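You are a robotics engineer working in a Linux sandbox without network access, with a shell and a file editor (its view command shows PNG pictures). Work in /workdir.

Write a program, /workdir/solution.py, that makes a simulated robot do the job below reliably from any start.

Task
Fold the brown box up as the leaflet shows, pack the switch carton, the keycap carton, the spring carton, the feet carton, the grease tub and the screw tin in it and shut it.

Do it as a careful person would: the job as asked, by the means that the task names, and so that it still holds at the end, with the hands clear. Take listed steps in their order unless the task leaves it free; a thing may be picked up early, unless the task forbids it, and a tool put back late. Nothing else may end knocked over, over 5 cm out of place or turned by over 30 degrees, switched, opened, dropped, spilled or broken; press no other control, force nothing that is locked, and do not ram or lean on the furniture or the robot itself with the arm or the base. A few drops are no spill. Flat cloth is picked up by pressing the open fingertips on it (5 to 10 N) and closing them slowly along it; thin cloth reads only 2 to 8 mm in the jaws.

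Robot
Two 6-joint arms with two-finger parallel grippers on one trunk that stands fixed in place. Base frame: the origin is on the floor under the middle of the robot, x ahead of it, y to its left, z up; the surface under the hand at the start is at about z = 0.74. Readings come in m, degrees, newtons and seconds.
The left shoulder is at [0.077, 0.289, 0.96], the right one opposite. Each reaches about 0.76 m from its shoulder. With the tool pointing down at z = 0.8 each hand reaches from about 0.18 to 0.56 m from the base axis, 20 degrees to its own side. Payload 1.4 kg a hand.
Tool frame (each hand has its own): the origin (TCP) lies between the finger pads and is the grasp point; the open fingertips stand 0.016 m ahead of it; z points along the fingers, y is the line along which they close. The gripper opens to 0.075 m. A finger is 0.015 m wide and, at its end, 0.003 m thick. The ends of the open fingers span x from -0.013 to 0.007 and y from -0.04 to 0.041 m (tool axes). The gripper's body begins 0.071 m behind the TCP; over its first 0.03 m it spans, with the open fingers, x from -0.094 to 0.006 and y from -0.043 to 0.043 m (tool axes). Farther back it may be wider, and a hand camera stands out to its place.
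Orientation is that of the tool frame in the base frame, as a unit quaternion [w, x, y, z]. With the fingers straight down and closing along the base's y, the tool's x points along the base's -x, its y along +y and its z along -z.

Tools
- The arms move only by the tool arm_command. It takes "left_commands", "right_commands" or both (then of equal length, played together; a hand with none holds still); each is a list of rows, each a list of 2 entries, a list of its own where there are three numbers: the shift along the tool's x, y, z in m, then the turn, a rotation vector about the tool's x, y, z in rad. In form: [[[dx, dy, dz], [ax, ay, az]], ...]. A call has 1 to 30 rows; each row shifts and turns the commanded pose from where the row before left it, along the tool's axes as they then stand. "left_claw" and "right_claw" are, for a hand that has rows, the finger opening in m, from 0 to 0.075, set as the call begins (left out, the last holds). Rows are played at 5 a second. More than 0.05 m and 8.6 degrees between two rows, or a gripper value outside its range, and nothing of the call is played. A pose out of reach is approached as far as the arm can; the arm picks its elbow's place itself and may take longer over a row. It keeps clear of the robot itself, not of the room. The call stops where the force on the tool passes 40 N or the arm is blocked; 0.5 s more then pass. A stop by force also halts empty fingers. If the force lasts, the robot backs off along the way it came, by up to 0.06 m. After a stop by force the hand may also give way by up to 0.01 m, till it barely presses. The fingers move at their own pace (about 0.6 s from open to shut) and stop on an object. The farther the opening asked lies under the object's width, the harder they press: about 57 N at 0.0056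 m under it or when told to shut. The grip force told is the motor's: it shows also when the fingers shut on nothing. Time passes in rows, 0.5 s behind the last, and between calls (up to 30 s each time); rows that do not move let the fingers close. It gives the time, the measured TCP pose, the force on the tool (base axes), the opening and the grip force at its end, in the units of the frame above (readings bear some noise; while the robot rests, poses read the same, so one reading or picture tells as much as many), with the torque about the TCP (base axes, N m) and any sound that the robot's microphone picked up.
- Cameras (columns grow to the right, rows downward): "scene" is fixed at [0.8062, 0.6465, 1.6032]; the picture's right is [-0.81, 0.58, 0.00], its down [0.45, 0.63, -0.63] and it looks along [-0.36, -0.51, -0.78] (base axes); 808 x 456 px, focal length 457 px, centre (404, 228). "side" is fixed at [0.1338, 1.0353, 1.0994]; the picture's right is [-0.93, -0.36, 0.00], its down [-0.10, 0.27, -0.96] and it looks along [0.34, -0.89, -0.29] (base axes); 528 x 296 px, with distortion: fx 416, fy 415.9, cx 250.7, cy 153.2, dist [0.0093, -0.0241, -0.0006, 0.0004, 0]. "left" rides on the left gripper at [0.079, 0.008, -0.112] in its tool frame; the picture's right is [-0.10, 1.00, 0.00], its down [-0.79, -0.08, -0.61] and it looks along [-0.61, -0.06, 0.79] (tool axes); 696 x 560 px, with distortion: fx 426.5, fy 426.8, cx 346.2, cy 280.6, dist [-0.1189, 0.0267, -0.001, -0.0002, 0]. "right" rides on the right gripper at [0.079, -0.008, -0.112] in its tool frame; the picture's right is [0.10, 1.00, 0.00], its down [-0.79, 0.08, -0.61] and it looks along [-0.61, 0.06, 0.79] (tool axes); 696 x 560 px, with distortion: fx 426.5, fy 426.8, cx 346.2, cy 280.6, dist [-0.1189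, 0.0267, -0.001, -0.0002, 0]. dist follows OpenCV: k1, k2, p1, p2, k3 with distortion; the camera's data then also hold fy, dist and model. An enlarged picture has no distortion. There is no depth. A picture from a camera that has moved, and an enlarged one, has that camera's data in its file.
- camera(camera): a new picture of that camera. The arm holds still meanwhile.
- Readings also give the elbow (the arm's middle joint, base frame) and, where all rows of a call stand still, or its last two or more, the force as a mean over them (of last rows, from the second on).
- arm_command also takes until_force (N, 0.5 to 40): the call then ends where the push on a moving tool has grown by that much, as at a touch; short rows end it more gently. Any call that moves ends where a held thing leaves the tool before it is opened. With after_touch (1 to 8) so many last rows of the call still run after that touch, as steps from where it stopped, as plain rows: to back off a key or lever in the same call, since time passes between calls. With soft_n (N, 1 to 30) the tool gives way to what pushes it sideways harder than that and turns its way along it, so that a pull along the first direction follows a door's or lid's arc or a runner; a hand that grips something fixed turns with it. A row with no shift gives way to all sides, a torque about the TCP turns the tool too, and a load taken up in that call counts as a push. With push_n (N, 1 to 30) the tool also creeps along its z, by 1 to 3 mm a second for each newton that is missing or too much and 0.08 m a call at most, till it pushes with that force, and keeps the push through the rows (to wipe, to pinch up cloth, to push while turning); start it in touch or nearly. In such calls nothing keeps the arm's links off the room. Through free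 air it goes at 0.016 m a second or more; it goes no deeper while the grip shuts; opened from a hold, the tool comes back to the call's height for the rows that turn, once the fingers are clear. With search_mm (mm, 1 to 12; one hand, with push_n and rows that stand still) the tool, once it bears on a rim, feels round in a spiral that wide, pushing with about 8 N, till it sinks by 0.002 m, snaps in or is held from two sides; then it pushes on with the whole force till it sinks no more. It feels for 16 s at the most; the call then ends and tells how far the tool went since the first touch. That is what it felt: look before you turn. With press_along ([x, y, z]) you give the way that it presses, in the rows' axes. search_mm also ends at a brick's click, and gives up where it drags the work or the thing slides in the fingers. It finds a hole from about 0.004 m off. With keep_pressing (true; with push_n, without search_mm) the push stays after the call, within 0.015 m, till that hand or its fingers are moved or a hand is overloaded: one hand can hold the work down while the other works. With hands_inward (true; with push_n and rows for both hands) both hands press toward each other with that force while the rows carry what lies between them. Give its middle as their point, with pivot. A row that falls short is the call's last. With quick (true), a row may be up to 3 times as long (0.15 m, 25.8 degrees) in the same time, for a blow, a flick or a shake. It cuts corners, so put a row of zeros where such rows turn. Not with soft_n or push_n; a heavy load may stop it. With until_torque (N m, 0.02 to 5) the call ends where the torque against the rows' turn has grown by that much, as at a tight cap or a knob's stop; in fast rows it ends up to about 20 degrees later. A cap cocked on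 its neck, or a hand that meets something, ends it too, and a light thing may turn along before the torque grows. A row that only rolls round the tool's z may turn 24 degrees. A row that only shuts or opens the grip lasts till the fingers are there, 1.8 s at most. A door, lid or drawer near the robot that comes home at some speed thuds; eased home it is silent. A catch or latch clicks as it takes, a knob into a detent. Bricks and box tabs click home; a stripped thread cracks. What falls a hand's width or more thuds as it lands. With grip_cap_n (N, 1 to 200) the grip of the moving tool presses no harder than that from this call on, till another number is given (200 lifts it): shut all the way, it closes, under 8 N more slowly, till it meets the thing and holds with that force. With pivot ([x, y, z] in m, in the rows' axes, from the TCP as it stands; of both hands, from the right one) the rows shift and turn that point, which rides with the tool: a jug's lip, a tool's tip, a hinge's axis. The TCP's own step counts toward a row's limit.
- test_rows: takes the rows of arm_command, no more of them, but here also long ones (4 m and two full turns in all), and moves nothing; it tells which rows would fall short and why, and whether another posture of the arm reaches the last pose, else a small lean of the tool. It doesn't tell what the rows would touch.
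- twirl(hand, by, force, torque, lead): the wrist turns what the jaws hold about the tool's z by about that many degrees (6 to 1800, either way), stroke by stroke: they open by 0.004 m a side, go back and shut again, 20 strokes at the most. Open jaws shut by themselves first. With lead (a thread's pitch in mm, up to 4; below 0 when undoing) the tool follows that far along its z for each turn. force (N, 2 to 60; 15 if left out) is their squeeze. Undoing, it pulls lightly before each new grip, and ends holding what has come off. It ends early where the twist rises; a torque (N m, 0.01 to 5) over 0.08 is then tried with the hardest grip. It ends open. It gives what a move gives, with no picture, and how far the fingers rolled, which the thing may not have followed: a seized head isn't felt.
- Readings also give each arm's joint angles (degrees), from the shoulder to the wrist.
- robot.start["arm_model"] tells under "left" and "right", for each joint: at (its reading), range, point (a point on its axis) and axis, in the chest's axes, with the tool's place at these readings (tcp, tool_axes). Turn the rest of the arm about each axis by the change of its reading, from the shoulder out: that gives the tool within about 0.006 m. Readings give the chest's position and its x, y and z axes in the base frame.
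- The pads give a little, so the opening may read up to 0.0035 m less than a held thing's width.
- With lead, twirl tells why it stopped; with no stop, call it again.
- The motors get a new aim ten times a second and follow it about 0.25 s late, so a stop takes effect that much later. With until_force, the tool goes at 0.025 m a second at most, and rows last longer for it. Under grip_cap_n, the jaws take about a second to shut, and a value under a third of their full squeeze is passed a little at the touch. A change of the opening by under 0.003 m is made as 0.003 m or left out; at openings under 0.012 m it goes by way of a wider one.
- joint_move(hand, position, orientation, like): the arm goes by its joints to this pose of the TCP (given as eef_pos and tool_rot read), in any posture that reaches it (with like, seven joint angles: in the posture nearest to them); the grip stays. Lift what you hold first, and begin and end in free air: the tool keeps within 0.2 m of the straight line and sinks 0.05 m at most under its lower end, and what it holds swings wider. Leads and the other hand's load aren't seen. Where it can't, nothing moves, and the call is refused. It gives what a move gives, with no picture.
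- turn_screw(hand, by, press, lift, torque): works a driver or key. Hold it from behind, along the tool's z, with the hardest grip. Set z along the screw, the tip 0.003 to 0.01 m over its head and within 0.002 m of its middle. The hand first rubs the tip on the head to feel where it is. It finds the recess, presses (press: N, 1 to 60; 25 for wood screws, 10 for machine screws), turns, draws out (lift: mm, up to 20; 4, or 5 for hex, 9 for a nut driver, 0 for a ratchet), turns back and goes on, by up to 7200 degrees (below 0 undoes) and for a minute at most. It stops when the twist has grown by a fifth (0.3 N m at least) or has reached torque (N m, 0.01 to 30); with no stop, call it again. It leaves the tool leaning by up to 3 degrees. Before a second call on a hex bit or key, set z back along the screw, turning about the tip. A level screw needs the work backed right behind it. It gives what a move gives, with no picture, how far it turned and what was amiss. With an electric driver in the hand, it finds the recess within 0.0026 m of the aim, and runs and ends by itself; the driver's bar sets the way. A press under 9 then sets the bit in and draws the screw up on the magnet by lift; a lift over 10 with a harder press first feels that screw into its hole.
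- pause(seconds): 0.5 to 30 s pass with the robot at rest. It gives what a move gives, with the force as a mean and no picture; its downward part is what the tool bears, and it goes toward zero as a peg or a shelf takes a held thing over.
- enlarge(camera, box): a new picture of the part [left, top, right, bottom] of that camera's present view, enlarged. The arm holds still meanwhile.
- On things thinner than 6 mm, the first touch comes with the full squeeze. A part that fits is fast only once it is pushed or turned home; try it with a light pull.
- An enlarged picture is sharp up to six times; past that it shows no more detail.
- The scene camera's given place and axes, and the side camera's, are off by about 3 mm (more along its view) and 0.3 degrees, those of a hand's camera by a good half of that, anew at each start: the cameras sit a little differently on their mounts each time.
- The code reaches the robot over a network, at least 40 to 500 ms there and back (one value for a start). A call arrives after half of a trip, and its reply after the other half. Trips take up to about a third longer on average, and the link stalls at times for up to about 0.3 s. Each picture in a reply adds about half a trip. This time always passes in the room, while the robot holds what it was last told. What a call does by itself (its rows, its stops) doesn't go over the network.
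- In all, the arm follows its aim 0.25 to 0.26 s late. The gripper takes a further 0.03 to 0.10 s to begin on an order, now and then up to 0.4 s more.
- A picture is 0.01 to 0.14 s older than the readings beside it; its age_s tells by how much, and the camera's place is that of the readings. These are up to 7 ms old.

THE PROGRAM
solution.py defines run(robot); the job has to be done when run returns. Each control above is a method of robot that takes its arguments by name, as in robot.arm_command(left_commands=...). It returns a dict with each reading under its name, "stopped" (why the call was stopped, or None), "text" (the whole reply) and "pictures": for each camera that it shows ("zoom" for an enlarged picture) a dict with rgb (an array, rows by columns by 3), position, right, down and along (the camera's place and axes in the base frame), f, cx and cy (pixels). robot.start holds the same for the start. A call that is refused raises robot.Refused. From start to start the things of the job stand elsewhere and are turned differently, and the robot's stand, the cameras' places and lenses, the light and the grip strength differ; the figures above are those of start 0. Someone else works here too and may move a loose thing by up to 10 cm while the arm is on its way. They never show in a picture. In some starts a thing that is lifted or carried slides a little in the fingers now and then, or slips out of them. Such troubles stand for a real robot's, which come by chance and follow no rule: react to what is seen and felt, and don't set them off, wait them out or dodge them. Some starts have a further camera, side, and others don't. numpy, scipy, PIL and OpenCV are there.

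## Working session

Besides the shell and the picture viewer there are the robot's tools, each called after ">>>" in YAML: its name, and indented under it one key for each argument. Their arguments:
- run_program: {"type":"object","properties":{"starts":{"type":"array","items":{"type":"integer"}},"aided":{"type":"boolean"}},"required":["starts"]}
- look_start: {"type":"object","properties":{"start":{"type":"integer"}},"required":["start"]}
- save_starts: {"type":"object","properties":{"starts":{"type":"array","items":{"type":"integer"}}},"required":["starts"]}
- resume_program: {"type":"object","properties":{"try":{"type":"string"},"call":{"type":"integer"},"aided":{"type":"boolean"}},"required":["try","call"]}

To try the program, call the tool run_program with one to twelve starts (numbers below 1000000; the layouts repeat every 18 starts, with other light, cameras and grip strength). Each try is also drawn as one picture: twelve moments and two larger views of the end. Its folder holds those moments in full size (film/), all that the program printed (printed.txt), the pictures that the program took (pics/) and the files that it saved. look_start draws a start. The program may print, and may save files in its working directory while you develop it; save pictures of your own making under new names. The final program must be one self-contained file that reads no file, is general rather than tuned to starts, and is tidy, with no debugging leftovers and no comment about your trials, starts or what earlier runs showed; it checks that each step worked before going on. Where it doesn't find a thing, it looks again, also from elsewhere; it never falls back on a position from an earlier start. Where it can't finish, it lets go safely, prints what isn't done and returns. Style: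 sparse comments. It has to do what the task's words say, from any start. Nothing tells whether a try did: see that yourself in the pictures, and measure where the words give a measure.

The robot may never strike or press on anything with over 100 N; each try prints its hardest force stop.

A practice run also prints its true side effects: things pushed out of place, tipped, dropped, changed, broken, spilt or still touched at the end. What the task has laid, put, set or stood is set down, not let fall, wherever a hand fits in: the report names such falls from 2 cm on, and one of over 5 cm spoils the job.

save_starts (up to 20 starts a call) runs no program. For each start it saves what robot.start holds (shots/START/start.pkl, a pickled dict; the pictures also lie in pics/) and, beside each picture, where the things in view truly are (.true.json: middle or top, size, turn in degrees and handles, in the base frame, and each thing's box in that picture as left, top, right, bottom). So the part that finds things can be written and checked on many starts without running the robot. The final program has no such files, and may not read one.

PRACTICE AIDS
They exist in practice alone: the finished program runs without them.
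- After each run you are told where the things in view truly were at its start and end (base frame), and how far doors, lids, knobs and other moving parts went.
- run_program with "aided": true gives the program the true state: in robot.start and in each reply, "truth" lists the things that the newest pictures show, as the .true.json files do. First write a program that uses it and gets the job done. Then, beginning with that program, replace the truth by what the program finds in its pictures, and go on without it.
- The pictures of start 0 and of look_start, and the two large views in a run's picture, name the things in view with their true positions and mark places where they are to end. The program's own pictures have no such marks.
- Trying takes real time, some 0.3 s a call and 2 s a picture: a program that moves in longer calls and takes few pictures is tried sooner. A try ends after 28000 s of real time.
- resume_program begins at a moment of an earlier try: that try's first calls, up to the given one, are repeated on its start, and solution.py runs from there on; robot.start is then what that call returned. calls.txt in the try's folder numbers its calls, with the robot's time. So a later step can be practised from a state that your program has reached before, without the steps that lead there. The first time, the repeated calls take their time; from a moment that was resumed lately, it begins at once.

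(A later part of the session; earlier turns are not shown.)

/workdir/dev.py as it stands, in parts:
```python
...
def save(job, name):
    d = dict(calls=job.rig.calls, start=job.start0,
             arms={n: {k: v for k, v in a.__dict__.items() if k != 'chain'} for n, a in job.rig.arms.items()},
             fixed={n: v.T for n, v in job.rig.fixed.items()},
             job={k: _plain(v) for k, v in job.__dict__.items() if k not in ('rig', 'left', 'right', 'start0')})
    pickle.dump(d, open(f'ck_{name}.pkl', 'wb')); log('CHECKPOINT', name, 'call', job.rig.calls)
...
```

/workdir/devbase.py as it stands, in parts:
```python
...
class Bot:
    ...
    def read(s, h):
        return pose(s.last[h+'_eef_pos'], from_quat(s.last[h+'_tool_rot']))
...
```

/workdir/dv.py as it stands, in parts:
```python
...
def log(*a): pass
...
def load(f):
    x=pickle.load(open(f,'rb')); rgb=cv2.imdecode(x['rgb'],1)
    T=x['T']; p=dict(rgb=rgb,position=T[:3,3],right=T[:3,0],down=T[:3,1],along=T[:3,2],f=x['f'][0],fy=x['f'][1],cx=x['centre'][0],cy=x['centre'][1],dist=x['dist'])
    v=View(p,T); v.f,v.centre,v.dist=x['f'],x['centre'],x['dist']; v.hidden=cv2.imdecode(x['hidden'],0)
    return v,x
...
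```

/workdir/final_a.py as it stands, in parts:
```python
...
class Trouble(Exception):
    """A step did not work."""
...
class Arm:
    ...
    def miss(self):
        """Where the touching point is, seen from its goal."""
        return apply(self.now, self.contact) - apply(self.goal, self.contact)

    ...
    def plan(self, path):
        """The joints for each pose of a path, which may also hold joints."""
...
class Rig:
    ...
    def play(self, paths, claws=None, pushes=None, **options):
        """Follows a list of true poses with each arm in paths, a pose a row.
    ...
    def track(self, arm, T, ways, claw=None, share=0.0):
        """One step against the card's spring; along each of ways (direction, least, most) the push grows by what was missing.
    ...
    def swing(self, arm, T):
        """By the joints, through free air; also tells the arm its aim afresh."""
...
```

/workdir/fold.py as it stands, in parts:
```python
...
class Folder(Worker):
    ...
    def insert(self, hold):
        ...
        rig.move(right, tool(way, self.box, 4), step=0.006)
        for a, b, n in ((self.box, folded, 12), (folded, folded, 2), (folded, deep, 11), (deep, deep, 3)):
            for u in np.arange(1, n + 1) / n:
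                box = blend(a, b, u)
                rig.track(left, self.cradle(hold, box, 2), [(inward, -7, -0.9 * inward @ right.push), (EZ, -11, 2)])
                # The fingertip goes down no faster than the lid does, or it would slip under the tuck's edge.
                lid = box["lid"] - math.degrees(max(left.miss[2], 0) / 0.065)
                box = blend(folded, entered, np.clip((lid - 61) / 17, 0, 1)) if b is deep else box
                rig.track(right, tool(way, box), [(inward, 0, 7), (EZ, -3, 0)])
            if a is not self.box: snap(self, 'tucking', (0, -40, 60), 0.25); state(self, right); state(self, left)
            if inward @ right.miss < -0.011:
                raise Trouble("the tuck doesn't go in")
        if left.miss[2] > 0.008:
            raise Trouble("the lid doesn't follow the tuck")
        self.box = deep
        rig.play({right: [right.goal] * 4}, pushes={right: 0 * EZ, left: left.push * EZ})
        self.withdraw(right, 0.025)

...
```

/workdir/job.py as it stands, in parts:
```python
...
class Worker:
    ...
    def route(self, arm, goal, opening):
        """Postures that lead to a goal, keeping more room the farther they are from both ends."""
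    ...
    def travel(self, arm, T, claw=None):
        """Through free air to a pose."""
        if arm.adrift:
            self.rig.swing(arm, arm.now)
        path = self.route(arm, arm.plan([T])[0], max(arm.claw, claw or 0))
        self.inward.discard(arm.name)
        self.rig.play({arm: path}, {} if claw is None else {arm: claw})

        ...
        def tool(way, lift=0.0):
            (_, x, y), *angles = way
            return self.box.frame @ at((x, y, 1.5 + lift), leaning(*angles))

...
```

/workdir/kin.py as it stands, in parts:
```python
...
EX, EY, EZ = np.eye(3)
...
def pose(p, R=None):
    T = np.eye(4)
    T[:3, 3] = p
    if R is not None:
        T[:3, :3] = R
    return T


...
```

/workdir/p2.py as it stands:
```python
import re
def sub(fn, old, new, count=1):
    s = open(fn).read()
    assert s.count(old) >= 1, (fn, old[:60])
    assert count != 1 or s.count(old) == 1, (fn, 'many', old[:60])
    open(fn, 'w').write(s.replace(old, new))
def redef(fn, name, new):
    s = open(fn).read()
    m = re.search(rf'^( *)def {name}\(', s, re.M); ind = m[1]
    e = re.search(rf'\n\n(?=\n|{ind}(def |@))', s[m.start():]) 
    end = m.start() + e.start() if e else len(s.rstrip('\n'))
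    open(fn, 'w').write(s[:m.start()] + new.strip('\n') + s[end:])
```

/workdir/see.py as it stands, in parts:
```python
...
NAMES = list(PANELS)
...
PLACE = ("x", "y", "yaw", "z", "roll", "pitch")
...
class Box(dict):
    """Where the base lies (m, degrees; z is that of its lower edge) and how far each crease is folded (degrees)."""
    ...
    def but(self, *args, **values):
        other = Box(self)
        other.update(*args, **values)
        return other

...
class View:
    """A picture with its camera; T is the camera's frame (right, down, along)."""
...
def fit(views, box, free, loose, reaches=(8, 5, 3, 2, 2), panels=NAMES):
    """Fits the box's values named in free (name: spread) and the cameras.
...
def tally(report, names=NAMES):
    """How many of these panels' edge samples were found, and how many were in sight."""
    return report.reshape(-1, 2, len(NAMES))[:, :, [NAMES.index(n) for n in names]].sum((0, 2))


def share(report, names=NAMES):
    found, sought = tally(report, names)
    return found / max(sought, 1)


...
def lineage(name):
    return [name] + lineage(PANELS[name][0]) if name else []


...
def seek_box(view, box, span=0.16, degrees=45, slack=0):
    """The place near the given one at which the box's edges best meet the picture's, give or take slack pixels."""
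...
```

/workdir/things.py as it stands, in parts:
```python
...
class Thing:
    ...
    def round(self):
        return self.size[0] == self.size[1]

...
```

```bash
cd /workdir && sed -n 147,226p job.py; sed -n 853,864p runs/107_start325/calls.txt | cut -c1-200; grep -h "TEXT.*out of reach" runs/0[89]*/log.txt runs/10*/log.txt | cut -c1-200 | tail -30; grep -l "TEXT.*out of reach" runs/0[89]*/log.txt runs/10*/log.txt; grep -n "^SHORTFALL\|^PLATFORM" *.py | grep -v "final\|solution\|_v"
```

```text
    def route(self, arm, goal, opening):
        """Postures that lead to a goal, keeping more room the farther they are from both ends."""
        other = self.other(arm).hull()
        ends = [(q, self.gaps(arm, q, opening, other=other)) for q in (arm.want, goal)]
        room = min(3, arm.room(arm.want), arm.room(goal)) - 0.1

        def clear(q):
            needed = np.min([gaps - 0.002 + 0.12 * sweep(q - end) for end, gaps in ends], 0)
            needed = np.minimum(needed, np.clip(needed.min(), 0.006, 0.025))
            return arm.room(q) > room and np.all(self.gaps(arm, q, opening, other=other) >= needed)

        def grow(tree, q):
            way = min(tree, key=lambda way: np.linalg.norm((way[-1] - q) * LEVERS))
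            steps = list(itertools.takewhile(clear, stride(way[-1], q, 0.016)))
            tree += [way + [step] for step in steps[::-3]]
            return way + steps[-1:]

        trees, home = [[[arm.want]], [[goal]]], arm.joints(self.home(arm))
        for n in range(500):
            via = self.chance.dirichlet([0.5] * 3) @ [arm.want, goal, home] + self.chance.normal(size=6) * 0.12 / LEVERS ** 0.7
            ways = [grow(trees[n % 2], via if n else goal)]
            ways.append(grow(trees[1 - n % 2], ways[0][-1]))
            if np.allclose(ways[0][-1], ways[1][-1]):
                corners = ways[n % 2] + ways[1 - n % 2][-2::-1]
                break
        else:
            raise Trouble(f"the {arm.name} hand has no free way")
        path = [corners.pop(0)]
        while corners:
            last = next(i for i in range(len(corners))[::-1] if i == 0 or all(map(clear, stride(path[-1], corners[i], 0.016))))
            path += stride(path[-1], corners[last], 0.028) + [corners[last]]
            del corners[:last + 1]
        return path[1:]

    def travel(self, arm, T, claw=None):
        """Through free air to a pose."""
        if arm.adrift:
            self.rig.swing(arm, arm.now)
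        path = self.route(arm, arm.plan([T])[0], max(arm.claw, claw or 0))
        self.inward.discard(arm.name)
        self.rig.play({arm: path}, {} if claw is None else {arm: claw})

    def make_room(self):
        """Moves aside the arms that rest in front of the trunk, and tells whether there were any."""
        arms = [self.rig.arms[name] for name in sorted(self.inward)]
        for arm in arms:
            self.rest(arm, inward=False)
        return bool(arms)

    def approach(self, arm, aim, **spreads):
        """Travels to the pose and opening that aim() gives, looks at the box from there and lines up with it."""
        before = self.box
        self.travel(arm, *aim())
        self.look(arm, **spreads)
        if apart(before, self.box) > 0.02:
            raise Trouble("the box has moved")
        self.rig.move(arm, aim()[0], step=0.01)
        self.rig.settle(arm, 0.0015, 2)

    def withdraw(self, arm, by=0.045):
        """Draws the hand back along its fingers, as far as the arm can."""
        path = line(arm.goal, arm.goal @ pose(-by * EZ), 0.012)
        path = list(itertools.takewhile(lambda T: arm.room(arm.joints(T)) > 1, path))
        if path:
            self.rig.play({arm: path})

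    def home(self, arm):
        return pose([0.27, 0.42, 0.96] if arm is self.left else [0.30, -0.22, 0.95], leaning(0, 0, 90))

    def vantage(self, arm, names):
        """A pose near home from which the hand's camera sees these panels above the fingers."""
        frames = self.box.panels()
        target = np.mean([apply(frames[name], PANELS[name][3]).mean(0) for name in names], 0)
        options = []
        for up, lean, toward, turn in itertools.product((0, 0.05), (0, 15, 30, 45), range(-120, 121, 20), (0, -30, 30, -60, 60)):
            T = pose(self.home(arm)[:3, 3] + up * EZ, leaning(lean, toward, toward + 90 + turn))
            ray = unit(apply(inv(T @ arm.mount), target))
            options.append((math.degrees(math.acos(ray @ unit((0, -0.33, 1)))) - 60 * up, arm, T, [(T, OPEN, self.box)]))
        return self.choose(options, (), "a place to look from")[1]

853 1869.0 s arm_command
854 1870.1 s arm_command
855 1872.5 s arm_command
856 1874.1 s arm_command
857 1881.4 s arm_command
858 1887.8 s arm_command
859 1889.1 s arm_command
860 1890.1 s arm_command
861 1891.1 s arm_command
862 1892.4 s arm_command
863 1893.4 s arm_command
864 1894.3 s arm_command
   TEXT 84 left hand out of reach, approached as far as the arm can: row 3 (row 3: the arm would meet the robot's body; short by 0.004 m and 1.0 degrees)
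   TEXT 101 left hand out of reach, approached as far as the arm can: row 9 (row 9: the arm would meet the robot's body; short by 0.006 m and 2.0 degrees)
   TEXT 689 right hand out of reach, approached as far as the arm can: row 2 (row 2: the arm would meet the other arm; short by 0.017 m and 1.0 degrees)
   TEXT 73 left hand out of reach, approached as far as the arm can: row 7 (row 7: the arm would meet the robot's body; short by 0.005 m and 3.0 degrees)
   TEXT 58 left hand out of reach, approached as far as the arm can: row 3 (row 3: the arm would meet the robot's body; short by 0.011 m and 2.0 degrees)
   TEXT 482 right hand out of reach, approached as far as the arm can: row 4 (row 4: the arm would meet the other arm; short by 0.008 m and 0.0 degrees)
   TEXT 86 left hand out of reach, approached as far as the arm can: row 4 (row 4: the arm would meet the robot's body; short by 0.005 m and 2.0 degrees)
   TEXT 457 right hand out of reach, approached as far as the arm can: row 3 (row 3: the arm would meet the other arm; short by 0.012 m and 0.0 degrees)
   TEXT 459 left hand out of reach, approached as far as the arm can: row 1 (row 1: the arm would meet the other arm; short by 0.006 m and 1.0 degrees)
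   TEXT 460 left hand out of reach, approached as far as the arm can: row 1 (row 1: the arm would meet the other arm; short by 0.008 m and 1.0 degrees)
   TEXT 67 left hand out of reach, approached as far as the arm can: row 4 (row 4: the arm would meet the robot's body; short by 0.004 m and 1.0 degrees)
   TEXT 65 left hand out of reach, approached as far as the arm can: row 4 (row 4: the arm would meet the robot's body; short by 0.009 m and 2.0 degrees)
   TEXT 81 left hand out of reach, approached as far as the arm can: row 9 (row 9: the arm would meet the robot's body; short by 0.005 m and 3.0 degrees)
   TEXT 66 left hand out of reach, approached as far as the arm can: row 3 (row 3: the arm would meet the robot's body; short by 0.003 m and 1.0 degrees)
   TEXT 95 left hand out of reach, approached as far as the arm can: row 4 (row 4: the arm would meet the robot's body; short by 0.005 m and 1.0 degrees)
   TEXT 80 left hand out of reach, approached as far as the arm can: row 8 (row 8: the arm would meet the robot's body; short by 0.002 m and 4.0 degrees)
   TEXT 92 left hand out of reach, approached as far as the arm can: row 4 (row 4: the arm would meet the robot's body; short by 0.004 m and 1.0 degrees)
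   TEXT 65 left hand out of reach, approached as far as the arm can: row 3 (row 3: the arm would meet the robot's body; short by 0.006 m and 2.0 degrees)
   TEXT 66 left hand out of reach, approached as far as the arm can: row 1 (row 1: the arm would meet the robot's body; short by 0.005 m and 1.0 degrees)
   TEXT 59 left hand out of reach, approached as far as the arm can: row 4 (row 4: the arm would meet the robot's body; short by 0.005 m and 1.0 degrees)
   TEXT 112 left hand out of reach, approached as far as the arm can: row 4 (row 4: the arm would meet the robot's body; short by 0.006 m and 1.0 degrees)
   TEXT 77 left hand out of reach, approached as far as the arm can: row 7 (row 7: the arm would meet the robot's body; short by 0.005 m and 4.0 degrees)
   TEXT 62 left hand out of reach, approached as far as the arm can: row 2 (row 2: the arm would meet the robot's body; short by 0.006 m and 2.0 degrees)
   TEXT 106 left hand out of reach, approached as far as the arm can: row 6 (row 6: the arm would meet the robot's body; short by 0.009 m and 5.0 degrees)
   TEXT 94 left hand out of reach, approached as far as the arm can: row 3 (row 3: the arm would meet the robot's body; short by 0.009 m and 2.0 degrees)
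   TEXT 123 left hand out of reach, approached as far as the arm can: row 3 (row 3: the arm would meet the robot's body; short by 0.007 m and 2.0 degrees)
   TEXT 75 left hand out of reach, approached as far as the arm can: row 10 (row 10: the arm would meet the robot's body; short by 0.003 m and 1.0 degrees)
   TEXT 98 left hand out of reach, approached as far as the arm can: row 4 (row 4: the arm would meet the robot's body; short by 0.003 m and 1.0 degrees)
   TEXT 857 left hand out of reach, approached as far as the arm can: row 25 (row 25: the arm would meet the robot's body; short by 0.004 m and 4.0 degrees)
   TEXT 63 left hand out of reach, approached as far as the arm can: row 4 (row 4: the arm would meet the robot's body; short by 0.004 m and 1.0 degrees)
runs/080_start5/log.txt
runs/084_start29/log.txt
runs/084_start31/log.txt
runs/086_start34/log.txt
runs/096_start42/log.txt
runs/097_start45/log.txt
runs/099_start52/log.txt
runs/099_start56/log.txt
runs/100_start54/log.txt
runs/100_start58/log.txt
runs/100_start59/log.txt
runs/100_start67/log.txt
runs/102_start306/log.txt
runs/102_start309/log.txt
runs/106_start313/log.txt
runs/106_start316/log.txt
runs/106_start317/log.txt
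runs/106_start318/log.txt
runs/106_start319/log.txt
runs/107_start324/log.txt
runs/107_start325/log.txt
runs/107_start326/log.txt
act.py:24:PLATFORM = np.array([0.163, 0.0, 0.865])
act.py:25:SHORTFALL = r"short by ([\d.]+) m and ([\d.]+) degrees"
```

```bash
cd /workdir && awk '/CHECKPOINT 12/{f=1} f' runs/107_start327/log.txt | grep -A8 "^\[45\]\|^\[50\]" | cut -c1-170; python3 - <<'EOF'
from PIL import Image
ims=[Image.open(f'/workdir/runs/107_start327/shot{i}.jpg') for i in (36,40,45,46)]
W=Image.new('RGB',(1400,790))
for k,im in enumerate(ims): W.paste(im.resize((700,395)),(700*(k%2),395*(k//2)))
W.save('/workdir/tmp.png')
EOF
```

```text
[45] tucking | x 0.3882 y 0.0999 yaw -5.2 z 0.741 tilt 0 rim=87 tuck=111 inner=92 front=90 back=87 lid=83 nfe=90 nbe=89
     right tip [ -1.5 -68.9  58. ] lag [-1.5 -1.6 -2.9] push [-0.   1.4  0. ] F [-0.4 -2.3  1.9] open 0.0 grip 41.2
     left tip [-1.3 49.5 55.7] lag [-1.3  0.4  1.4] push [-0.  -1.1 -5.8] F [-1.1  0.5  1.8] open 67.7 grip 0.0
     left tip [-0.9 48.3 49.4] lag [-0.9  0.2  0.5] push [ 0.   0.  -1.2] F [0.7 0.8 1.5] open 67.7 grip 0.0
choose a place to look from right [[-0.5987 -0.7915 0.1228 0.3 ] -7.9 of 364
look 1137 0.66/229 0.50/249 [-0.1 -1.5  1. ] err -8.0 3.3 0.5 rim=82/87 back=54/53 lid=55/56 tuck=92/88
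TROUBLE shutting the box the lid doesn't stay shut
[46] trouble | x 0.3851 y 0.0995 yaw -4.1 z 0.741 tilt 0 near wing=88 tuck=88 lid=56 near=89 nbe=88 nfe=90 rim=87 back=53
     left tip [-163.6   37.6  232.3] lag [-0.5 -0.4 -0.7] push [0. 0. 0.] F [0.3 0.6 0. ] open 67.7 grip 0.0
--
[50] tucking | x 0.3868 y 0.0911 yaw -4.8 z 0.741 tilt 0 rim=87 tuck=111 inner=92 front=90 back=87 lid=84 nfe=90 nbe=89
     right tip [ -1.7 -68.1  57.4] lag [-1.7 -0.8 -3.5] push [0.  1.6 0. ] F [-0.4 -1.3 -0.1] open 0.0 grip 40.9
     left tip [-0.7 49.6 55.4] lag [-0.7  0.5  1.1] push [ 0.  -1.6 -5.5] F [-0.6  1.8  2.3] open 67.7 grip 0.0
     left tip [-0.8 48.6 49.3] lag [-0.8  0.6  0.4] push [ 0.   0.  -0.2] F [-1.2  0.2  1.3] open 67.7 grip 0.1
choose a place to look from right [[-0.5987 -0.7915 0.1228 0.3 ] -7.7 of 361
look 1280 0.58/228 0.39/252 [ 0.1 -0.4  0.7] err -8.4 3.1 0.6 rim=82/87 back=51/53 lid=59/56 tuck=88/88
TROUBLE shutting the box the lid doesn't stay shut
[51] trouble | x 0.3851 y 0.0915 yaw -4.1 z 0.741 tilt 0 near wing=88 tuck=88 lid=56 near=90 nbe=89 nfe=90 back=53 rim=87
     left tip [-161.5   51.4  230.9] lag [-0.9  0.7 -2.1] push [0. 0. 0.] F [ 0.5 -0.1  1. ] open 67.7 grip 0.1
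```

View /workdir/tmp.png

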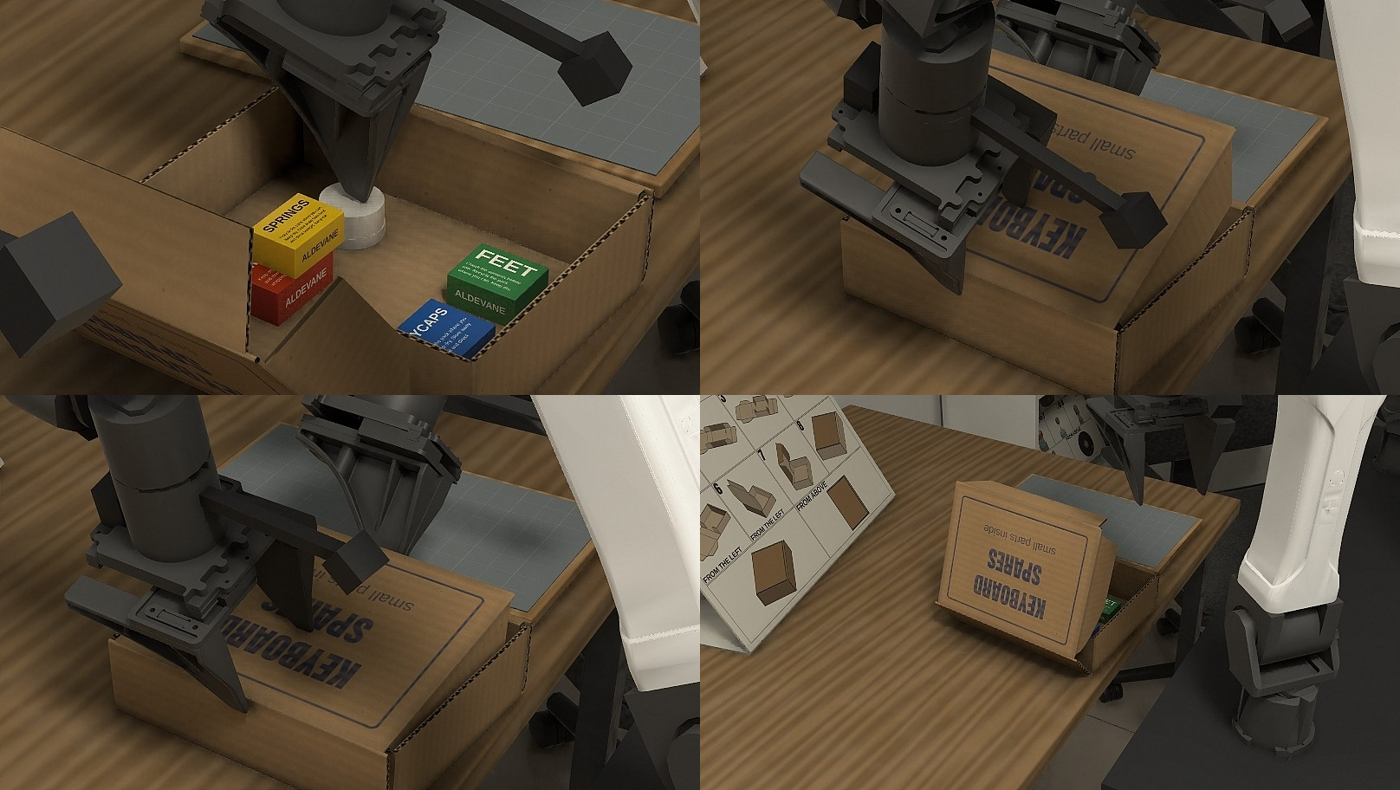

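```bash
cd /workdir && awk '/CHECKPOINT 12/{f=1} f' runs/107_start327/log.txt | head -16 | cut -c1-170; echo; awk '/CHECKPOINT 12/{f=1} f' runs/106_start313/log.txt | grep -v "place to look" | head -22 | cut -c1-170; echo; for d in runs/106_* runs/107_* runs/100_*; do echo -n "$(basename $d) "; awk '/CHECKPOINT 12/{f=1} f' $d/log.txt | grep "lower 23\|tucking" | head -4 | python3 -c "
import sys,re
o=[]
for l in sys.stdin:
    y=re.search(r' y ([\d.]+)',l); g=lambda k:(re.search(k+r'=(-?\d+)',l) or [0,'?'])[1]
    if y: o.append(f'y{float(y[1])*1000:.0f} b{g(\"back\")} l{g(\"lid\")} t{g(\"tuck\")}')
print(' | '.join(o))"; done; sed -n 565,594p fold.py; sed -n 273,280p fold.py; sed -n 341,356p fold.py
```

```text
CHECKPOINT 12 call 859
choose the foot of the box right (0, 1, 40) 2.2 of 19
look 862 0.59/200 0.33/112 [ 0.1  0.  -0.3] err -8.1 6.2 0.9 rim=82/88 inner=98/91
choose the lid's back left (-20, 1, 66) -3.5 of 8
[37] lower 23 | x 0.3906 y 0.1009 yaw -5.2 z 0.741 tilt 0 front=90 inner=91 rim=88 back=83 lid=43 ffe=90 nfe=90 nbe=90
     left tip [-1.5 67.9 73.6] lag [-1.5 -0.2 -0.2] push [ 0.  -0.4  0.1] F [ 0.   0.7 -0.8] open 68.0 grip 0.1
choose the tuck right (0, 1) -7.5 of 6
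[38] tucking | x 0.3906 y 0.0931 yaw -5.2 z 0.741 tilt 0 tuck=116 back=90 rim=88 lid=51 inner=91 front=90 nbe=90 fbe=90
     right tip [ -1.2 -51.2  87.2] lag [-1.2  0.1 -9. ] push [-0.   5.8  0. ] F [-0.6 -4.5 -2.9] open 0.0 grip 0.2
     left tip [-2.2 54.3 69.9] lag [-2.2 -1.5  4.4] push [  0.   -5.2 -11. ] F [0.3 5.4 9.1] open 68.0 grip 1.1
[39] tucking | x 0.3876 y 0.0727 yaw -5.2 z 0.741 tilt 0 tuck=143 rim=88 back=90 lid=62 inner=91 front=90 nbe=90 fbe=90
     right tip [ -2.8 -63.9  70. ] lag [ -2.8  -2.8 -11.3] push [-0.  5.  0.] F [-2.  -4.2 -0.9] open 0.0 grip 0.0
     left tip [-2.5 33.  69.1] lag [ -2.5 -16.   14.8] push [  0.  -4. -11.] F [-1.   4.5 13.7] open 68.0 grip 0.3
[40] tucking | x 0.3879 y 0.0723 yaw -5.3 z 0.741 tilt 0 tuck=143 rim=88 back=90 lid=63 inner=91 front=90 nbe=90 fbe=90
     right tip [ -2.8 -64.3  69.1] lag [ -2.8  -2.6 -10.4] push [0.  6.4 0. ] F [ 0.1 -5.  -1.5] open 0.0 grip 0.1
     left tip [-2.4 32.4 68.8] lag [ -2.4 -16.7  14.5] push [  0.   -5.3 -11. ] F [-1.   6.1 13.6] open 68.0 grip 0.0

CHECKPOINT 12 call 829
choose the foot of the box right (-15, 1, 40) 3.0 of 17
look 833 0.66/232 0.39/114 [ 0.3 -0.9  1.4] err -13.3 2.6 0.6 rim=82/87 inner=98/92
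choose the lid's back left (-20, 1, 66) -3.5 of 10
[33] lower 23 | x 0.3949 y 0.1049 yaw -4.1 z 0.742 tilt 0 front=90 inner=92 rim=87 back=81 lid=44 nfe=90 ffe=90 nbe=89
     left tip [-1.7 68.5 73.4] lag [-1.7  0.3 -0.3] push [ 0.  -2.9 -0.1] F [-0.3  2.2 -0.5] open 69.0 grip 0.2
choose the tuck right (0, 1) -7.5 of 5
[34] tucking | x 0.3939 y 0.1065 yaw -3.5 z 0.741 tilt 0 tuck=118 lid=64 back=86 rim=87 inner=92 front=90 nbe=90 fbe=90
     right tip [  1.  -51.3  96.2] lag [ 1.   0.  -0.1] push [ 0.   3.1 -0.1] F [-0.  -3.9  0.4] open 0.0 grip 0.1
     left tip [-2.8 56.  66.2] lag [-2.8  0.2  0.7] push [-0.  -2.7 -3.4] F [-0.7  1.8  1.3] open 69.0 grip 0.0
[35] tucking | x 0.3939 y 0.1071 yaw -3.5 z 0.741 tilt 0 rim=87 tuck=104 inner=92 front=90 lid=83 back=87 ffe=90 nbe=89
     right tip [  0.7 -67.7  58.6] lag [ 0.7 -0.4 -2.2] push [-0.   2.4  0. ] F [ 0.3 -2.9  0.5] open 0.0 grip 0.1
     left tip [-4.2 49.5 55.2] lag [-4.2  0.5  0.9] push [-0.  -2.8 -8. ] F [0.  2.9 2.4] open 69.0 grip 0.0
[36] tucking | x 0.3939 y 0.1071 yaw -3.5 z 0.741 tilt 0 rim=87 tuck=103 inner=92 front=90 lid=83 back=87 ffe=90 nbe=89
     right tip [  0.7 -68.2  58.2] lag [ 0.7 -0.9 -2.6] push [0.  2.7 0. ] F [ 0.9 -1.7 -0.7] open 0.0 grip 0.0
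     left tip [-4.3 49.2 54.9] lag [-4.3  0.2  0.6] push [-0.  -3.  -8.5] F [0.1 3.1 4.7] open 68.8 grip 0.1
     left tip [-4.5 50.9 49. ] lag [-4.5  2.9  0.1] push [ 0.   0.  -1.1] F [-1.9  1.4  1. ] open 69.0 grip 0.2
astray ['lid'] [166.02 357.  ] [228.51 429.  ]
look 960 0.55/200 0.36/157 [1.5 0.1 1.2] err -11.3 -0.9 0.8 rim=82/87 inner=98/92 back=89/? lid=87/93 tuck=90/87
TROUBLE shutting the box the lid doesn't stay shut
[37] trouble | x 0.3933 y 0.1085 yaw -3.9 z 0.741 tilt 0 rim=87 nfe=90 front=90 inner=92 tuck=87 ffe=90 lid=93
     left tip [-346.2  397.5  206.8] lag [ 3.5 -0.2  3.8] push [0. 0. 0.] F [0.2 1.  0. ] open 69.0 grip 0.1

106_start312 y108 b83 l42 t? | y108 b85 l67 t123 | y106 b90 l79 t121 | y106 b90 l80 t121
106_start313 y105 b81 l44 t? | y106 b86 l64 t118 | y107 b87 l83 t104 | y107 b87 l83 t103
106_start314 y97 b85 l41 t? | y98 b85 l67 t116 | y97 b90 l81 t110 | y97 b90 l82 t108
106_start315 y105 b85 l37 t? | y108 b85 l69 t116 | y104 b90 l81 t129 | y104 b90 l82 t128
106_start316 y112 b84 l42 t? | y112 b85 l69 t120 | y112 b89 l82 t117 | y112 b90 l81 t117
106_start317 y105 b82 l45 t? | y107 b85 l69 t121 | y102 b90 l80 t131 | y102 b90 l81 t129
106_start318 y93 b72 l50 t? | y98 b84 l65 t125 | y98 b89 l80 t118 | y98 b90 l81 t119
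106_start319 y109 b84 l41 t? | y108 b88 l62 t123 | y106 b89 l80 t121 | y106 b90 l80 t120
106_start320 y98 b75 l51 t? | y103 b84 l68 t124 | y100 b90 l80 t129 | y100 b90 l80 t128
106_start321 y113 b84 l43 t? | y114 b85 l70 t117 | y114 b90 l82 t114 | y114 b90 l82 t114
107_start322 y103 b84 l41 t? | y104 b86 l63 t120 | y104 b88 l81 t114 | y104 b88 l81 t113
107_start323 y107 b84 l41 t? | y107 b88 l62 t123 | y105 b90 l79 t119 | y105 b90 l79 t118
107_start324 
107_start325 y111 b90 l44 t? | y115 b86 l76 t64 | y97 b90 l86 t39 | y97 b90 l86 t37
107_start326 y111 b83 l43 t? | y112 b86 l65 t122 | y108 b90 l79 t126 | y108 b90 l80 t125
107_start327 y101 b83 l43 t? | y93 b90 l51 t116 | y73 b90 l62 t143 | y72 b90 l63 t143
100_start44 y95 b80 l45 t? | y96 b85 l66 t122 | y96 b89 l79 t116 | y96 b90 l79 t117
100_start54 y95 b83 l42 t? | y96 b86 l65 t126 | y95 b88 l83 t119 | y95 b88 l83 t118
100_start55 y109 b84 l40 t? | y109 b84 l67 t124 | y107 b90 l79 t124 | y107 b90 l80 t121
100_start57 y101 b76 l51 t? | y103 b85 l68 t116 | y103 b90 l81 t111 | y103 b90 l82 t110
100_start58 y114 b82 l45 t? | y114 b85 l68 t122 | y110 b90 l82 t129 | y110 b90 l83 t126
100_start59 y103 b84 l42 t? | y103 b85 l67 t120 | y103 b90 l81 t115 | y103 b90 l81 t114
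100_start64 y110 b78 l48 t? | y113 b85 l69 t118 | y114 b90 l81 t109 | y114 b90 l81 t109
100_start65 y104 b79 l46 t? | y108 b84 l68 t117 | y108 b90 l80 t111 | y108 b90 l80 t110
100_start67 y110 b88 l40 t? | y108 b88 l63 t125 | y103 b90 l79 t127 | y103 b90 l80 t127
100_start68 y102 b85 l40 t? | y103 b87 l64 t123 | y101 b90 l78 t123 | y101 b90 l79 t121
100_start69 y108 b84 l44 t? | y108 b85 l69 t128 | y105 b90 l81 t133 | y105 b90 l81 t132
100_start72 y90 b76 l52 t? | y96 b85 l70 t114 | y96 b90 l82 t108 | y96 b90 l83 t107
    def wings(self):
        for name in ("near wing", "far wing"):
            if name not in self.locked:
                self.hold(self.right, name)
                top = np.sign(crease(self.box, name)[:3, 1] @ self.box.panels()["lid"][:3, 1])
                grasps = [(0.3 * abs(slant - 75), Grasp(name, 36, 62 * top, -slant * top, top)) for slant in range(65, 101, 5)]
                self.bend(name, grasps, 86, (160, 155, 150), (0, 15, 30, 38, 45), dict(tuck=-30), also=("lid", "tuck"))
                self.rest(self.left)

    def tuck(self):
        """Bends the tuck only so far that it will still press on the inner wall and keep the lid shut."""
        if self.box["tuck"] > 50:
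            return
        self.hold(self.right, "near wing")
        loose = self.box
        grasps = [(0.1 * abs(slant) + 0.05 * abs(along), Grasp("tuck", 24, along, slant, flip))
                  for along in (0, -25, 25) for slant in (0, 15, -15, 30, -30) for flip in (1, -1)]
        plans = [(0.3 * (35 - slope + less), [loose.but(back=slope - 10, lid=10, tuck=114), bent(loose, "lid", -less).but(tuck=66)])
                 for slope in (35, 27, 20, 14) for less in (0, 12, 24)]
        arm, (low, free) = self.pinch(grasps, plans, (0, 10, 20), [self.left])
        self.steer([arm], low, degrees=3)
        snap(self, 'tuck', (0, 150, 50), 0.5); state(self, arm)
        self.pause(14)
        self.steer([arm], free, degrees=4)
        self.release(arm)
        self.rest(arm)
        self.look(arm, afar=True, back=8, lid=8, tuck=8)
        if self.box["tuck"] < 50:
            raise Trouble("the tuck won't stay folded")

    def overbend(self, arm, name, to, rest):
        """Holds a pinched panel far over till its crease has given, and brings it back to where it will stay."""
        self.steer([arm], self.box.but({name: to}), {arm: 0 * EZ}, degrees=3)
        snap(self, f'{name} {to}', 1000 * apply(inv(self.box.frame), arm.now[:3, 3]), 0.3); state(self, arm)
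        self.pause(18)
        self.steer([arm], self.box.but({name: max(settled(rest, to, 99), 70)}), degrees=6)
        self.box[name] = settled(rest, to, 99)

    def bend(self, name, grasps, least, angles, aheads=(0,), yields=(), **more):
        """Bends a standing panel far over, so that it springs back to least degrees or more."""
        for _ in range(4):
            rest = self.box[name]
            if rest >= least:
                break
            plans = [(angles[0] - to, [self.box.but(yields if a > 125 else (), **{name: a}) for a in np.linspace(max(rest, aheads[-1]), to, 5)])
                     for to in angles]
            arm, plan = self.pinch(grasps, plans, aheads, [self.left], **more)
            self.overbend(arm, name, plan[-1][name], rest)
            self.release(arm)
            self.look(arm, **{name: 8})
        if self.box[name] < least - 4:
            raise Trouble(f"the {name} won't stay folded")
        self.locked.add(name)
```

```bash
cd /workdir && awk '/^def locate/{f=1} f&&/^def /&&!/locate/{c++} f&&c<1' see.py; awk '/^def refit/{f=1} f&&/^def /&&!/refit/{c++} f&&c<1' see.py; grep -n "^LOST\|^PLACE" see.py job.py fold.py; cat > t91.py <<'EOF'
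import glob,re,numpy as np
rows=[]
for d in sorted(glob.glob('runs/09[6-9]*')+glob.glob('runs/10[0-9]*')):
    try: L=open(d+'/log.txt').read().split('\n')
    except: continue
    idx=[i for i,l in enumerate(L) if '] tucking' in l]
    for k in range(0,len(idx)-2,3):
        o=[]
        for i in idx[k:k+3]:
            v=re.findall(r'\[([^\]]*)\]',L[i+2]); 
            if len(v)<3: continue
            lag=np.array(v[1].split(),float); push=np.array(v[2].split(),float)
            o+= [lag[1],lag[2],push[2]]
        if len(o)==9: rows.append((d[5:],o))
a=np.array([r[1] for r in rows]); print(len(a)); np.set_printoptions(suppress=True,precision=1,linewidth=150)
print(np.percentile(a,[0,3,10,50,90,97,100],axis=0))
for n,o in rows:
    if o[1]>2.5 or o[2]<-8 or o[3]<-4 or o[4]>4: print(n,o)
EOF
python3 t91.py; cat t89.py | head -30; head -30 dv.py
```

```text
def locate(view, box, place, sure):
    """The box's place by the panels named in sure, sought widely if it isn't where it was; None if it isn't found."""
    near, seen = fit([view], box, place, [None], (20, 12, 8, 5, 3, 2), sure)
    if share(seen, sure) < 0.55:
        far, found = fit([view], seek_box(view, box, 0.11, 30), place, [None], (8, 5, 3, 2), sure)
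        if share(found, sure) > np.clip(share(seen, sure) + 0.2, 0.4, 0.55) and tally(found, sure)[0] > max(40, 1.2 * tally(seen, sure)[0]):
            return far
    return near if share(seen, sure) >= 0.4 else None


def refit(views, box, free, loose):
    """Fits the box. Creases whose panels don't show are sought more widely, and moved if more edges are found so."""
    def attempt(free):
        for view, T in zip(views, starts):
            view.T = T
        return *fit_folds(views, box, free, loose), [view.T for view in views]

    starts = [view.T for view in views]
    best = attempt(free)
    astray = {name: 10 for name in NAMES if free.get(name, 8) < 8
              and tally(best[1], offspring(name))[1] > 12 and share(best[1], offspring(name)) < 0.35}
    if astray:
        other = attempt(dict(free, **astray))
        log('astray', list(astray), tally(best[1]), tally(other[1]))
        moved = [name for name in NAMES if astray.keys() & lineage(name)]
        if tally(other[1])[0] > tally(best[1])[0] + 10 and merit(other[1]) > merit(best[1]) and share(other[1], moved) > 0.52:
            best = other
    for view, T in zip(views, best[2]):
        view.T = T
    return best[:2]


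see.py:9:LOST = 30
see.py:46:PLACE = ("x", "y", "yaw", "z", "roll", "pitch")
45
[[-18.9 -11.  -11.  -24.3  -2.3 -11.  -24.6  -2.3 -11. ]
 [ -3.1   0.   -3.8 -13.1   1.  -10.5 -13.7   0.7 -11. ]
 [ -2.5   0.2  -2.9  -5.8   1.4 -10.2  -6.    1.  -11. ]
 [ -0.7   0.6  -1.4  -1.9   2.4  -7.9  -2.2   1.9  -9.3]
 [  1.    1.1   0.2   0.5   3.4  -4.7   0.3   2.7  -6.2]
 [  1.2   1.3   1.5   0.7   3.6  -3.4   0.6   3.   -4.4]
 [  1.3   4.4   2.    0.9  14.8   2.    0.7  14.5   2. ]]
096_start40 [np.float64(-2.2), np.float64(0.7), np.float64(-2.7), np.float64(-5.8), np.float64(3.4), np.float64(-10.1), np.float64(-6.1), np.float64(2.7), np.float64(-11.0)]
099_start42 [np.float64(-1.0), np.float64(1.0), np.float64(0.9), np.float64(-5.3), np.float64(2.4), np.float64(-6.3), np.float64(-5.8), np.float64(1.3), np.float64(-7.6)]
099_start53 [np.float64(-2.6), np.float64(1.1), np.float64(-2.0), np.float64(-7.0), np.float64(3.6), np.float64(-10.2), np.float64(-7.2), np.float64(2.9), np.float64(-11.0)]
099_start55 [np.float64(-0.4), np.float64(0.2), np.float64(1.5), np.float64(-4.8), np.float64(2.8), np.float64(-7.6), np.float64(-5.0), np.float64(2.2), np.float64(-9.3)]
100_start55 [np.float64(-0.8), np.float64(0.0), np.float64(1.4), np.float64(-4.5), np.float64(2.9), np.float64(-6.8), np.float64(-4.1), np.float64(1.9), np.float64(-8.4)]
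100_start58 [np.float64(-1.0), np.float64(1.4), np.float64(-2.7), np.float64(-4.1), np.float64(2.3), np.float64(-10.0), np.float64(-4.5), np.float64(1.6), np.float64(-11.0)]
100_start69 [np.float64(-3.1), np.float64(0.2), np.float64(-1.4), np.float64(-6.6), np.float64(3.5), np.float64(-9.6), np.float64(-6.7), np.float64(3.0), np.float64(-11.0)]
106_start315 [np.float64(-1.1), np.float64(0.8), np.float64(-2.4), np.float64(-5.7), np.float64(2.5), np.float64(-10.1), np.float64(-5.8), np.float64(2.0), np.float64(-11.0)]
106_start317 [np.float64(-0.1), np.float64(0.5), np.float64(-0.1), np.float64(-5.4), np.float64(3.5), np.float64(-9.3), np.float64(-5.3), np.float64(2.7), np.float64(-11.0)]
106_start318 [np.float64(-3.0), np.float64(0.8), np.float64(-1.2), np.float64(-4.1), np.float64(1.8), np.float64(-7.6), np.float64(-5.6), np.float64(1.0), np.float64(-8.5)]
106_start320 [np.float64(-2.4), np.float64(1.2), np.float64(-2.0), np.float64(-5.2), np.float64(3.0), np.float64(-10.1), np.float64(-5.1), np.float64(2.6), np.float64(-11.0)]
107_start325 [np.float64(-18.9), np.float64(-11.0), np.float64(2.0), np.float64(-24.3), np.float64(-2.3), np.float64(2.0), np.float64(-24.6), np.float64(-2.3), np.float64(2.0)]
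107_start327 [np.float64(-1.5), np.float64(4.4), np.float64(-11.0), np.float64(-16.0), np.float64(14.8), np.float64(-11.0), np.float64(-16.7), np.float64(14.5), np.float64(-11.0)]
from dry import *
import dry
job=load('100_start54','11'); dry.JOB=job
Job.spot=lambda self,*a: True
for k,(x,y,yaw,tilt) in enumerate([(0.082,-0.052,140,62),(-0.082,-0.052,40,62),(-0.08,0.06,-40,62),(0.0,-0.056,0,0),(0.0,-0.13,20,90),(0.15,0.0,90,90)]):
    job.forget('screw tin')
    R=rot(EZ,yaw)@rot(EY,tilt); t=Thing('screw tin',job.box.frame@pose([x,y,0.0015+np.abs(R[2])@[0.018,0.018,0.009]],R))
    if k==2: job.forget('keycap carton')
    job.note(t); t0=time.time(); print((x,y),list(job.loose))
    try: job.rake('screw tin')
    except Trouble as e: print('TROUBLE',e)
    print(round(time.time()-t0,1),'s')
import glob,pickle,cv2,numpy as np,os
src=''.join(open('/workdir/'+f).read() for f in ('kin.py','see.py','things.py','act.py'))
def log(*a): pass
exec(src)
def load(f):
    x=pickle.load(open(f,'rb')); rgb=cv2.imdecode(x['rgb'],1)
    T=x['T']; p=dict(rgb=rgb,position=T[:3,3],right=T[:3,0],down=T[:3,1],along=T[:3,2],f=x['f'][0],fy=x['f'][1],cx=x['centre'][0],cy=x['centre'][1],dist=x['dist'])
    v=View(p,T); v.f,v.centre,v.dist=x['f'],x['centre'],x['dist']; v.hidden=cv2.imdecode(x['hidden'],0)
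    return v,x
def files(s): return sorted(glob.glob(f'/workdir/runs/{s}/drop*.pkl'),key=lambda f:int(f.split('drop')[-1][:-4]))
if __name__=='__main__':
    rows=[]
    for s,name in [(300,'screw tin'),(303,'screw tin'),(300,'grease tub'),(303,'grease tub'),(304,'grease tub'),(307,'grease tub')]:
        row=[]; c=None
        for f in files(f'102_start{s}'):
            v,x=load(f)
            if name in x['truth']: c=np.array(x['truth'][name]['centre'])
        for f in files(f'102_start{s}'):
            v,x=load(f); uv=v.pixels(c-x['offset']); r=int(0.045*v.f[0]/np.linalg.norm(c-v.T[:3,3]))
            im=np.zeros((180,180,3),np.uint8)
            if v.shows(uv[None])[0]:
                im=cv2.resize(cv2.getRectSubPix(v.rgb,(2*r,2*r),tuple(map(float,uv))),(180,180),interpolation=cv2.INTER_CUBIC)[...,::-1]
            row.append(im)
        rows.append(np.hstack((row+[row[0]*0]*5)[:5]))
    cv2.imwrite('/workdir/tmp.png',np.vstack(rows))
```

```bash
cd /workdir && cp job.py job_v5.py && cp see.py see_v5.py && python3 - <<'EOF'
from p2 import *
redef('job.py','travel','''    def travel(self, arm, T, claw=None):
        """Through free air to a pose. A row that falls short skews all later ones, so the rest of the way is then planned anew."""
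        self.inward.discard(arm.name)
        for last in (False, False, True):
            if arm.adrift:
                self.rig.swing(arm, arm.now)
            path = self.route(arm, arm.plan([T])[0], max(arm.claw, claw or 0))
            while path and (last or not arm.adrift):
                self.rig.play({arm: path[:30]}, {} if claw is None or claw == arm.claw else {arm: claw})
                del path[:30]
            if not arm.adrift:
                break
''')
sub('fold.py','''                rig.track(right, tool(way, box), [(inward, 0, 7), (EZ, -3, 0)])
''','''                rig.track(right, tool(way, box), [(inward, 0, 7), (EZ, -3, 0)])
                if inward @ left.miss < -0.012:
                    raise Trouble("the box slides away")
''')
sub('fold.py','''            if inward @ right.miss < -0.011:
''','''            if b is folded and left.push[2] < -9 and left.miss[2] > 0.002:
                raise Trouble("something holds the lid up")
            if inward @ right.miss < -0.011:
''')
EOF
sed -n 178,196p job.py; awk '/^def seek_box/{f=1} f&&/^def /&&!/seek_box/{c++} f&&c<1' see.py; grep -n "inward" job.py | head -20
cat > t92.py <<'EOF'
import glob,pickle,cv2,numpy as np,os,time
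src=''.join(open('/workdir/'+f).read() for f in ('kin.py','see.py'))
def log(*a): pass
exec(src)
def view(x):
    rgb=cv2.imdecode(x['rgb'],1)
    T=x['T']; p=dict(rgb=rgb,position=T[:3,3],right=T[:3,0],down=T[:3,1],along=T[:3,2],f=x['f'][0],fy=x['f'][1],cx=x['centre'][0],cy=x['centre'][1],dist=x['dist'])
    v=View(p,T); v.f,v.centre,v.dist=x['f'],x['centre'],x['dist']; v.hidden=cv2.imdecode(x['hidden'],0)
    return v
d=pickle.load(open('runs/107_start325/look993.pkl','rb'))
box=Box(d['box']).but(x=0.383,y=0.114,yaw=-3.5,back=50,lid=50,tuck=62); free=d['free']
place={k:free[k] for k in PLACE if k in free}
sure=[n for n in NAMES if all(free.get(c,0)<8 for c in lineage(n))]
print(sure)
for x in d['views']:
    v=view(x)
    for rng in (30,45):
        t=time.time(); s=seek_box(v,box,0.11,rng); far,found=fit([v],s,place,[None],(8,5,3,2),sure)
        print(rng,round(time.time()-t,1),{k:round(far[k],3) for k in ('x','y','yaw')},round(share(found,sure),2),tally(found,sure))
EOF
OMP_NUM_THREADS=1 python3 t92.py
```

```text
            del corners[:last + 1]
        return path[1:]

    def travel(self, arm, T, claw=None):
        """Through free air to a pose. A row that falls short skews all later ones, so the rest of the way is then planned anew."""
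        self.inward.discard(arm.name)
        for last in (False, False, True):
            if arm.adrift:
                self.rig.swing(arm, arm.now)
            path = self.route(arm, arm.plan([T])[0], max(arm.claw, claw or 0))
            while path and (last or not arm.adrift):
                self.rig.play({arm: path[:30]}, {} if claw is None or claw == arm.claw else {arm: claw})
                del path[:30]
            if not arm.adrift:
                break

    def make_room(self):
        """Moves aside the arms that rest in front of the trunk, and tells whether there were any."""
        arms = [self.rig.arms[name] for name in sorted(self.inward)]
def seek_box(view, box, span=0.16, degrees=45, slack=0):
    """The place near the given one at which the box's edges best meet the picture's, give or take slack pixels."""
    for step, turn, blur in ((0.007, 2.0, 2 + slack), (0.002, 0.6, slack)):
        maps = edge_maps(view, blur)
        shifts = np.arange(-span, span + 1e-6, step)
        shifts = np.array([(a, b, 0) for a in shifts for b in shifts])
        best = (-1, None)
        for yaw in box["yaw"] + np.arange(-degrees, degrees + 0.01, turn):
            turned = box.but(yaw=yaw)
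            _, side, points, along = (values[::2] for values in facing_edges(turned, view.T[:3, 3]))
            tangent = view.pixels(points + 0.001 * along) - view.pixels(points)
            out = np.c_[-tangent[:, 1], tangent[:, 0]] * side[:, None]
            score = map_score(view, maps, view.pixels(points + shifts[:, None]), out)
            if score.max() > best[0]:
                dx, dy, _ = shifts[score.argmax()]
                best = (score.max(), turned.but(x=box["x"] + dx, y=box["y"] + dy))
        box, span, degrees = best[1], 1.5 * step, 1.5 * turn
    return box


84:        self.inward = set()
183:        self.inward.discard(arm.name)
196:        arms = [self.rig.arms[name] for name in sorted(self.inward)]
198:            self.rest(arm, inward=False)
389:    def rest(self, arm, inward=True, points=None):
403:        places = places[:3 + inward]
409:            self.inward.add(arm.name)
['base', 'front', 'rim', 'inner', 'near', 'near front ear', 'near back ear', 'far', 'far front ear', 'far back ear']Traceback (most recent call last):
  File "/workdir/t92.py", line 18, in <module>
    t=time.time(); s=seek_box(v,box,0.11,rng); far,found=fit([v],s,place,[None],(8,5,3,2),sure)
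                                                         ~~~^^^^^^^^^^^^^^^^^^^^^^^^^^^^^^^^^^^
  File "<string>", line 436, in fit
  File "<string>", line 387, in adjust
  File "<string>", line 411, in robust_step
    return _nx.concatenate(arrays, 1)
           ~~~~~~~~~~~~~~~^^^^^^^^^^^
ValueError: need at least one array to concatenate
```

```bash
cd /workdir && python3 - <<'EOF'
from p2 import *
redef('job.py','travel','''    def travel(self, arm, T, claw=None):
        """Through free air to a pose. A row that falls short skews all later ones, so the rest of the way is then planned anew."""
        claws = {} if claw is None else {arm: claw}
        for last in (False, False, True):
            if arm.adrift:
                self.rig.swing(arm, arm.now)
            path = self.route(arm, arm.plan([T])[0], max(arm.claw, claw or 0))
            self.inward.discard(arm.name)
            while path and (last or not arm.adrift):
                self.rig.play({arm: path[:30]}, claws)
                path, claws = path[30:], {}
            if not arm.adrift:
                break
''')
EOF
sed -i 's/^place=.*/place=dict(x=0.006,y=0.006,yaw=2.0)/' t92.py; OMP_NUM_THREADS=1 python3 t92.py; for r in 106_start313 106_start316 106_start317 106_start318 106_start319 107_start324 107_start326; do grep -B2 "TEXT.*out of reach" runs/$r/log.txt | cut -c1-130; echo; done | head -60
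```

```text
['base', 'front', 'rim', 'inner', 'near', 'near front ear', 'near back ear', 'far', 'far front ear', 'far back ear']
30 0.6 {'x': np.float64(0.347), 'y': np.float64(0.064), 'yaw': np.float64(3.812)} 0.2 [14.9077 76.    ]
45 0.7 {'x': np.float64(0.379), 'y': np.float64(0.088), 'yaw': np.float64(34.662)} 0.55 [49.4764 90.    ]
30 0.6 {'x': np.float64(0.368), 'y': np.float64(0.05), 'yaw': np.float64(9.638)} 0.38 [3.0269 8.    ]
45 0.7 {'x': np.float64(0.369), 'y': np.float64(0.048), 'yaw': np.float64(-48.266)} 0.26 [ 42.4622 164.    ]
30 0.7 {'x': np.float64(0.379), 'y': np.float64(0.079), 'yaw': np.float64(30.455)} 0.32 [ 69.8412 216.    ]
45 0.9 {'x': np.float64(0.376), 'y': np.float64(0.082), 'yaw': np.float64(33.803)} 0.35 [ 76.1905 215.    ]
choose the near side's edge left (15, -10, -1, 72, 140) -51.8 of 813
look 103 0.88/311 0.78/135 [ 0.5 -0.1  0. ] err -15.1 1.7 0.8 near=12/12
   TEXT 112 left hand out of reach, approached as far as the arm can: row 4 (row 4: the arm would meet the robot's body; short by 

look 76 0.86/356 0.80/51 [ 0.8  0.3 -0. ] err -18.0 -2.4 0.2 near=27/28
choose the near panel left ((33, 0, -10, -1), 40, [{'x':  51.7 of 370
   TEXT 77 left hand out of reach, approached as far as the arm can: row 7 (row 7: the arm would meet the robot's body; short by 0

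choose the near side's edge left (30, -10, -1, 72, 140) -50.9 of 536
look 53 0.83/295 0.75/134 [-1.1  0.2 -0.4] err -12.2 1.1 -0.1 near=1/0
   TEXT 62 left hand out of reach, approached as far as the arm can: row 2 (row 2: the arm would meet the robot's body; short by 0
--
look 105 0.87/259 0.54/69 [1.1 0.1 0.8] err -12.3 1.1 -0.2 near=30/30
choose the near panel left ((33, 45, 20, -1), 40, [{'x':  25.9 of 256
   TEXT 106 left hand out of reach, approached as far as the arm can: row 6 (row 6: the arm would meet the robot's body; short by 

choose the near side's edge left (-30, 0, 1, 72, 136) -47.0 of 629
look 84 0.88/290 0.77/116 [-0.8 -0.3  2. ] err 9.9 -0.0 0.1 near=8/9
   TEXT 94 left hand out of reach, approached as far as the arm can: row 3 (row 3: the arm would meet the robot's body; short by 0
--
choose the near side's edge left (-15, 0, 1, 72, 140) -45.8 of 922
look 115 0.96/110 0.81/116 [0.3 0.2 1.6] err 9.9 0.1 -0.0 near=14/13
   TEXT 123 left hand out of reach, approached as far as the arm can: row 3 (row 3: the arm would meet the robot's body; short by 

look 74 0.85/249 0.56/73 [ 1.7 -0.1  1.2] err -3.4 -0.1 -0.5 near=28/29
choose the near panel left ((33, 25, -10, -1), 40, [{'x': 52.9 of 265
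   TEXT 75 left hand out of reach, approached as far as the arm can: row 10 (row 10: the arm would meet the robot's body; short by

choose the near side's edge left (-30, 0, 1, 72, 140) -50.5 of 840
look 90 0.87/292 0.77/115 [1.7 0.5 1.4] err -9.4 12.0 1.7 near=10/10
   TEXT 98 left hand out of reach, approached as far as the arm can: row 4 (row 4: the arm would meet the robot's body; short by 0

choose the near side's edge left (15, 0, 1, 72, 136) -47.9 of 728
look 55 0.86/267 0.83/139 [ 0.8 -1.   0.6] err 3.3 -3.7 -0.8 near=-1/0
   TEXT 63 left hand out of reach, approached as far as the arm can: row 4 (row 4: the arm would meet the robot's body; short by 0
```

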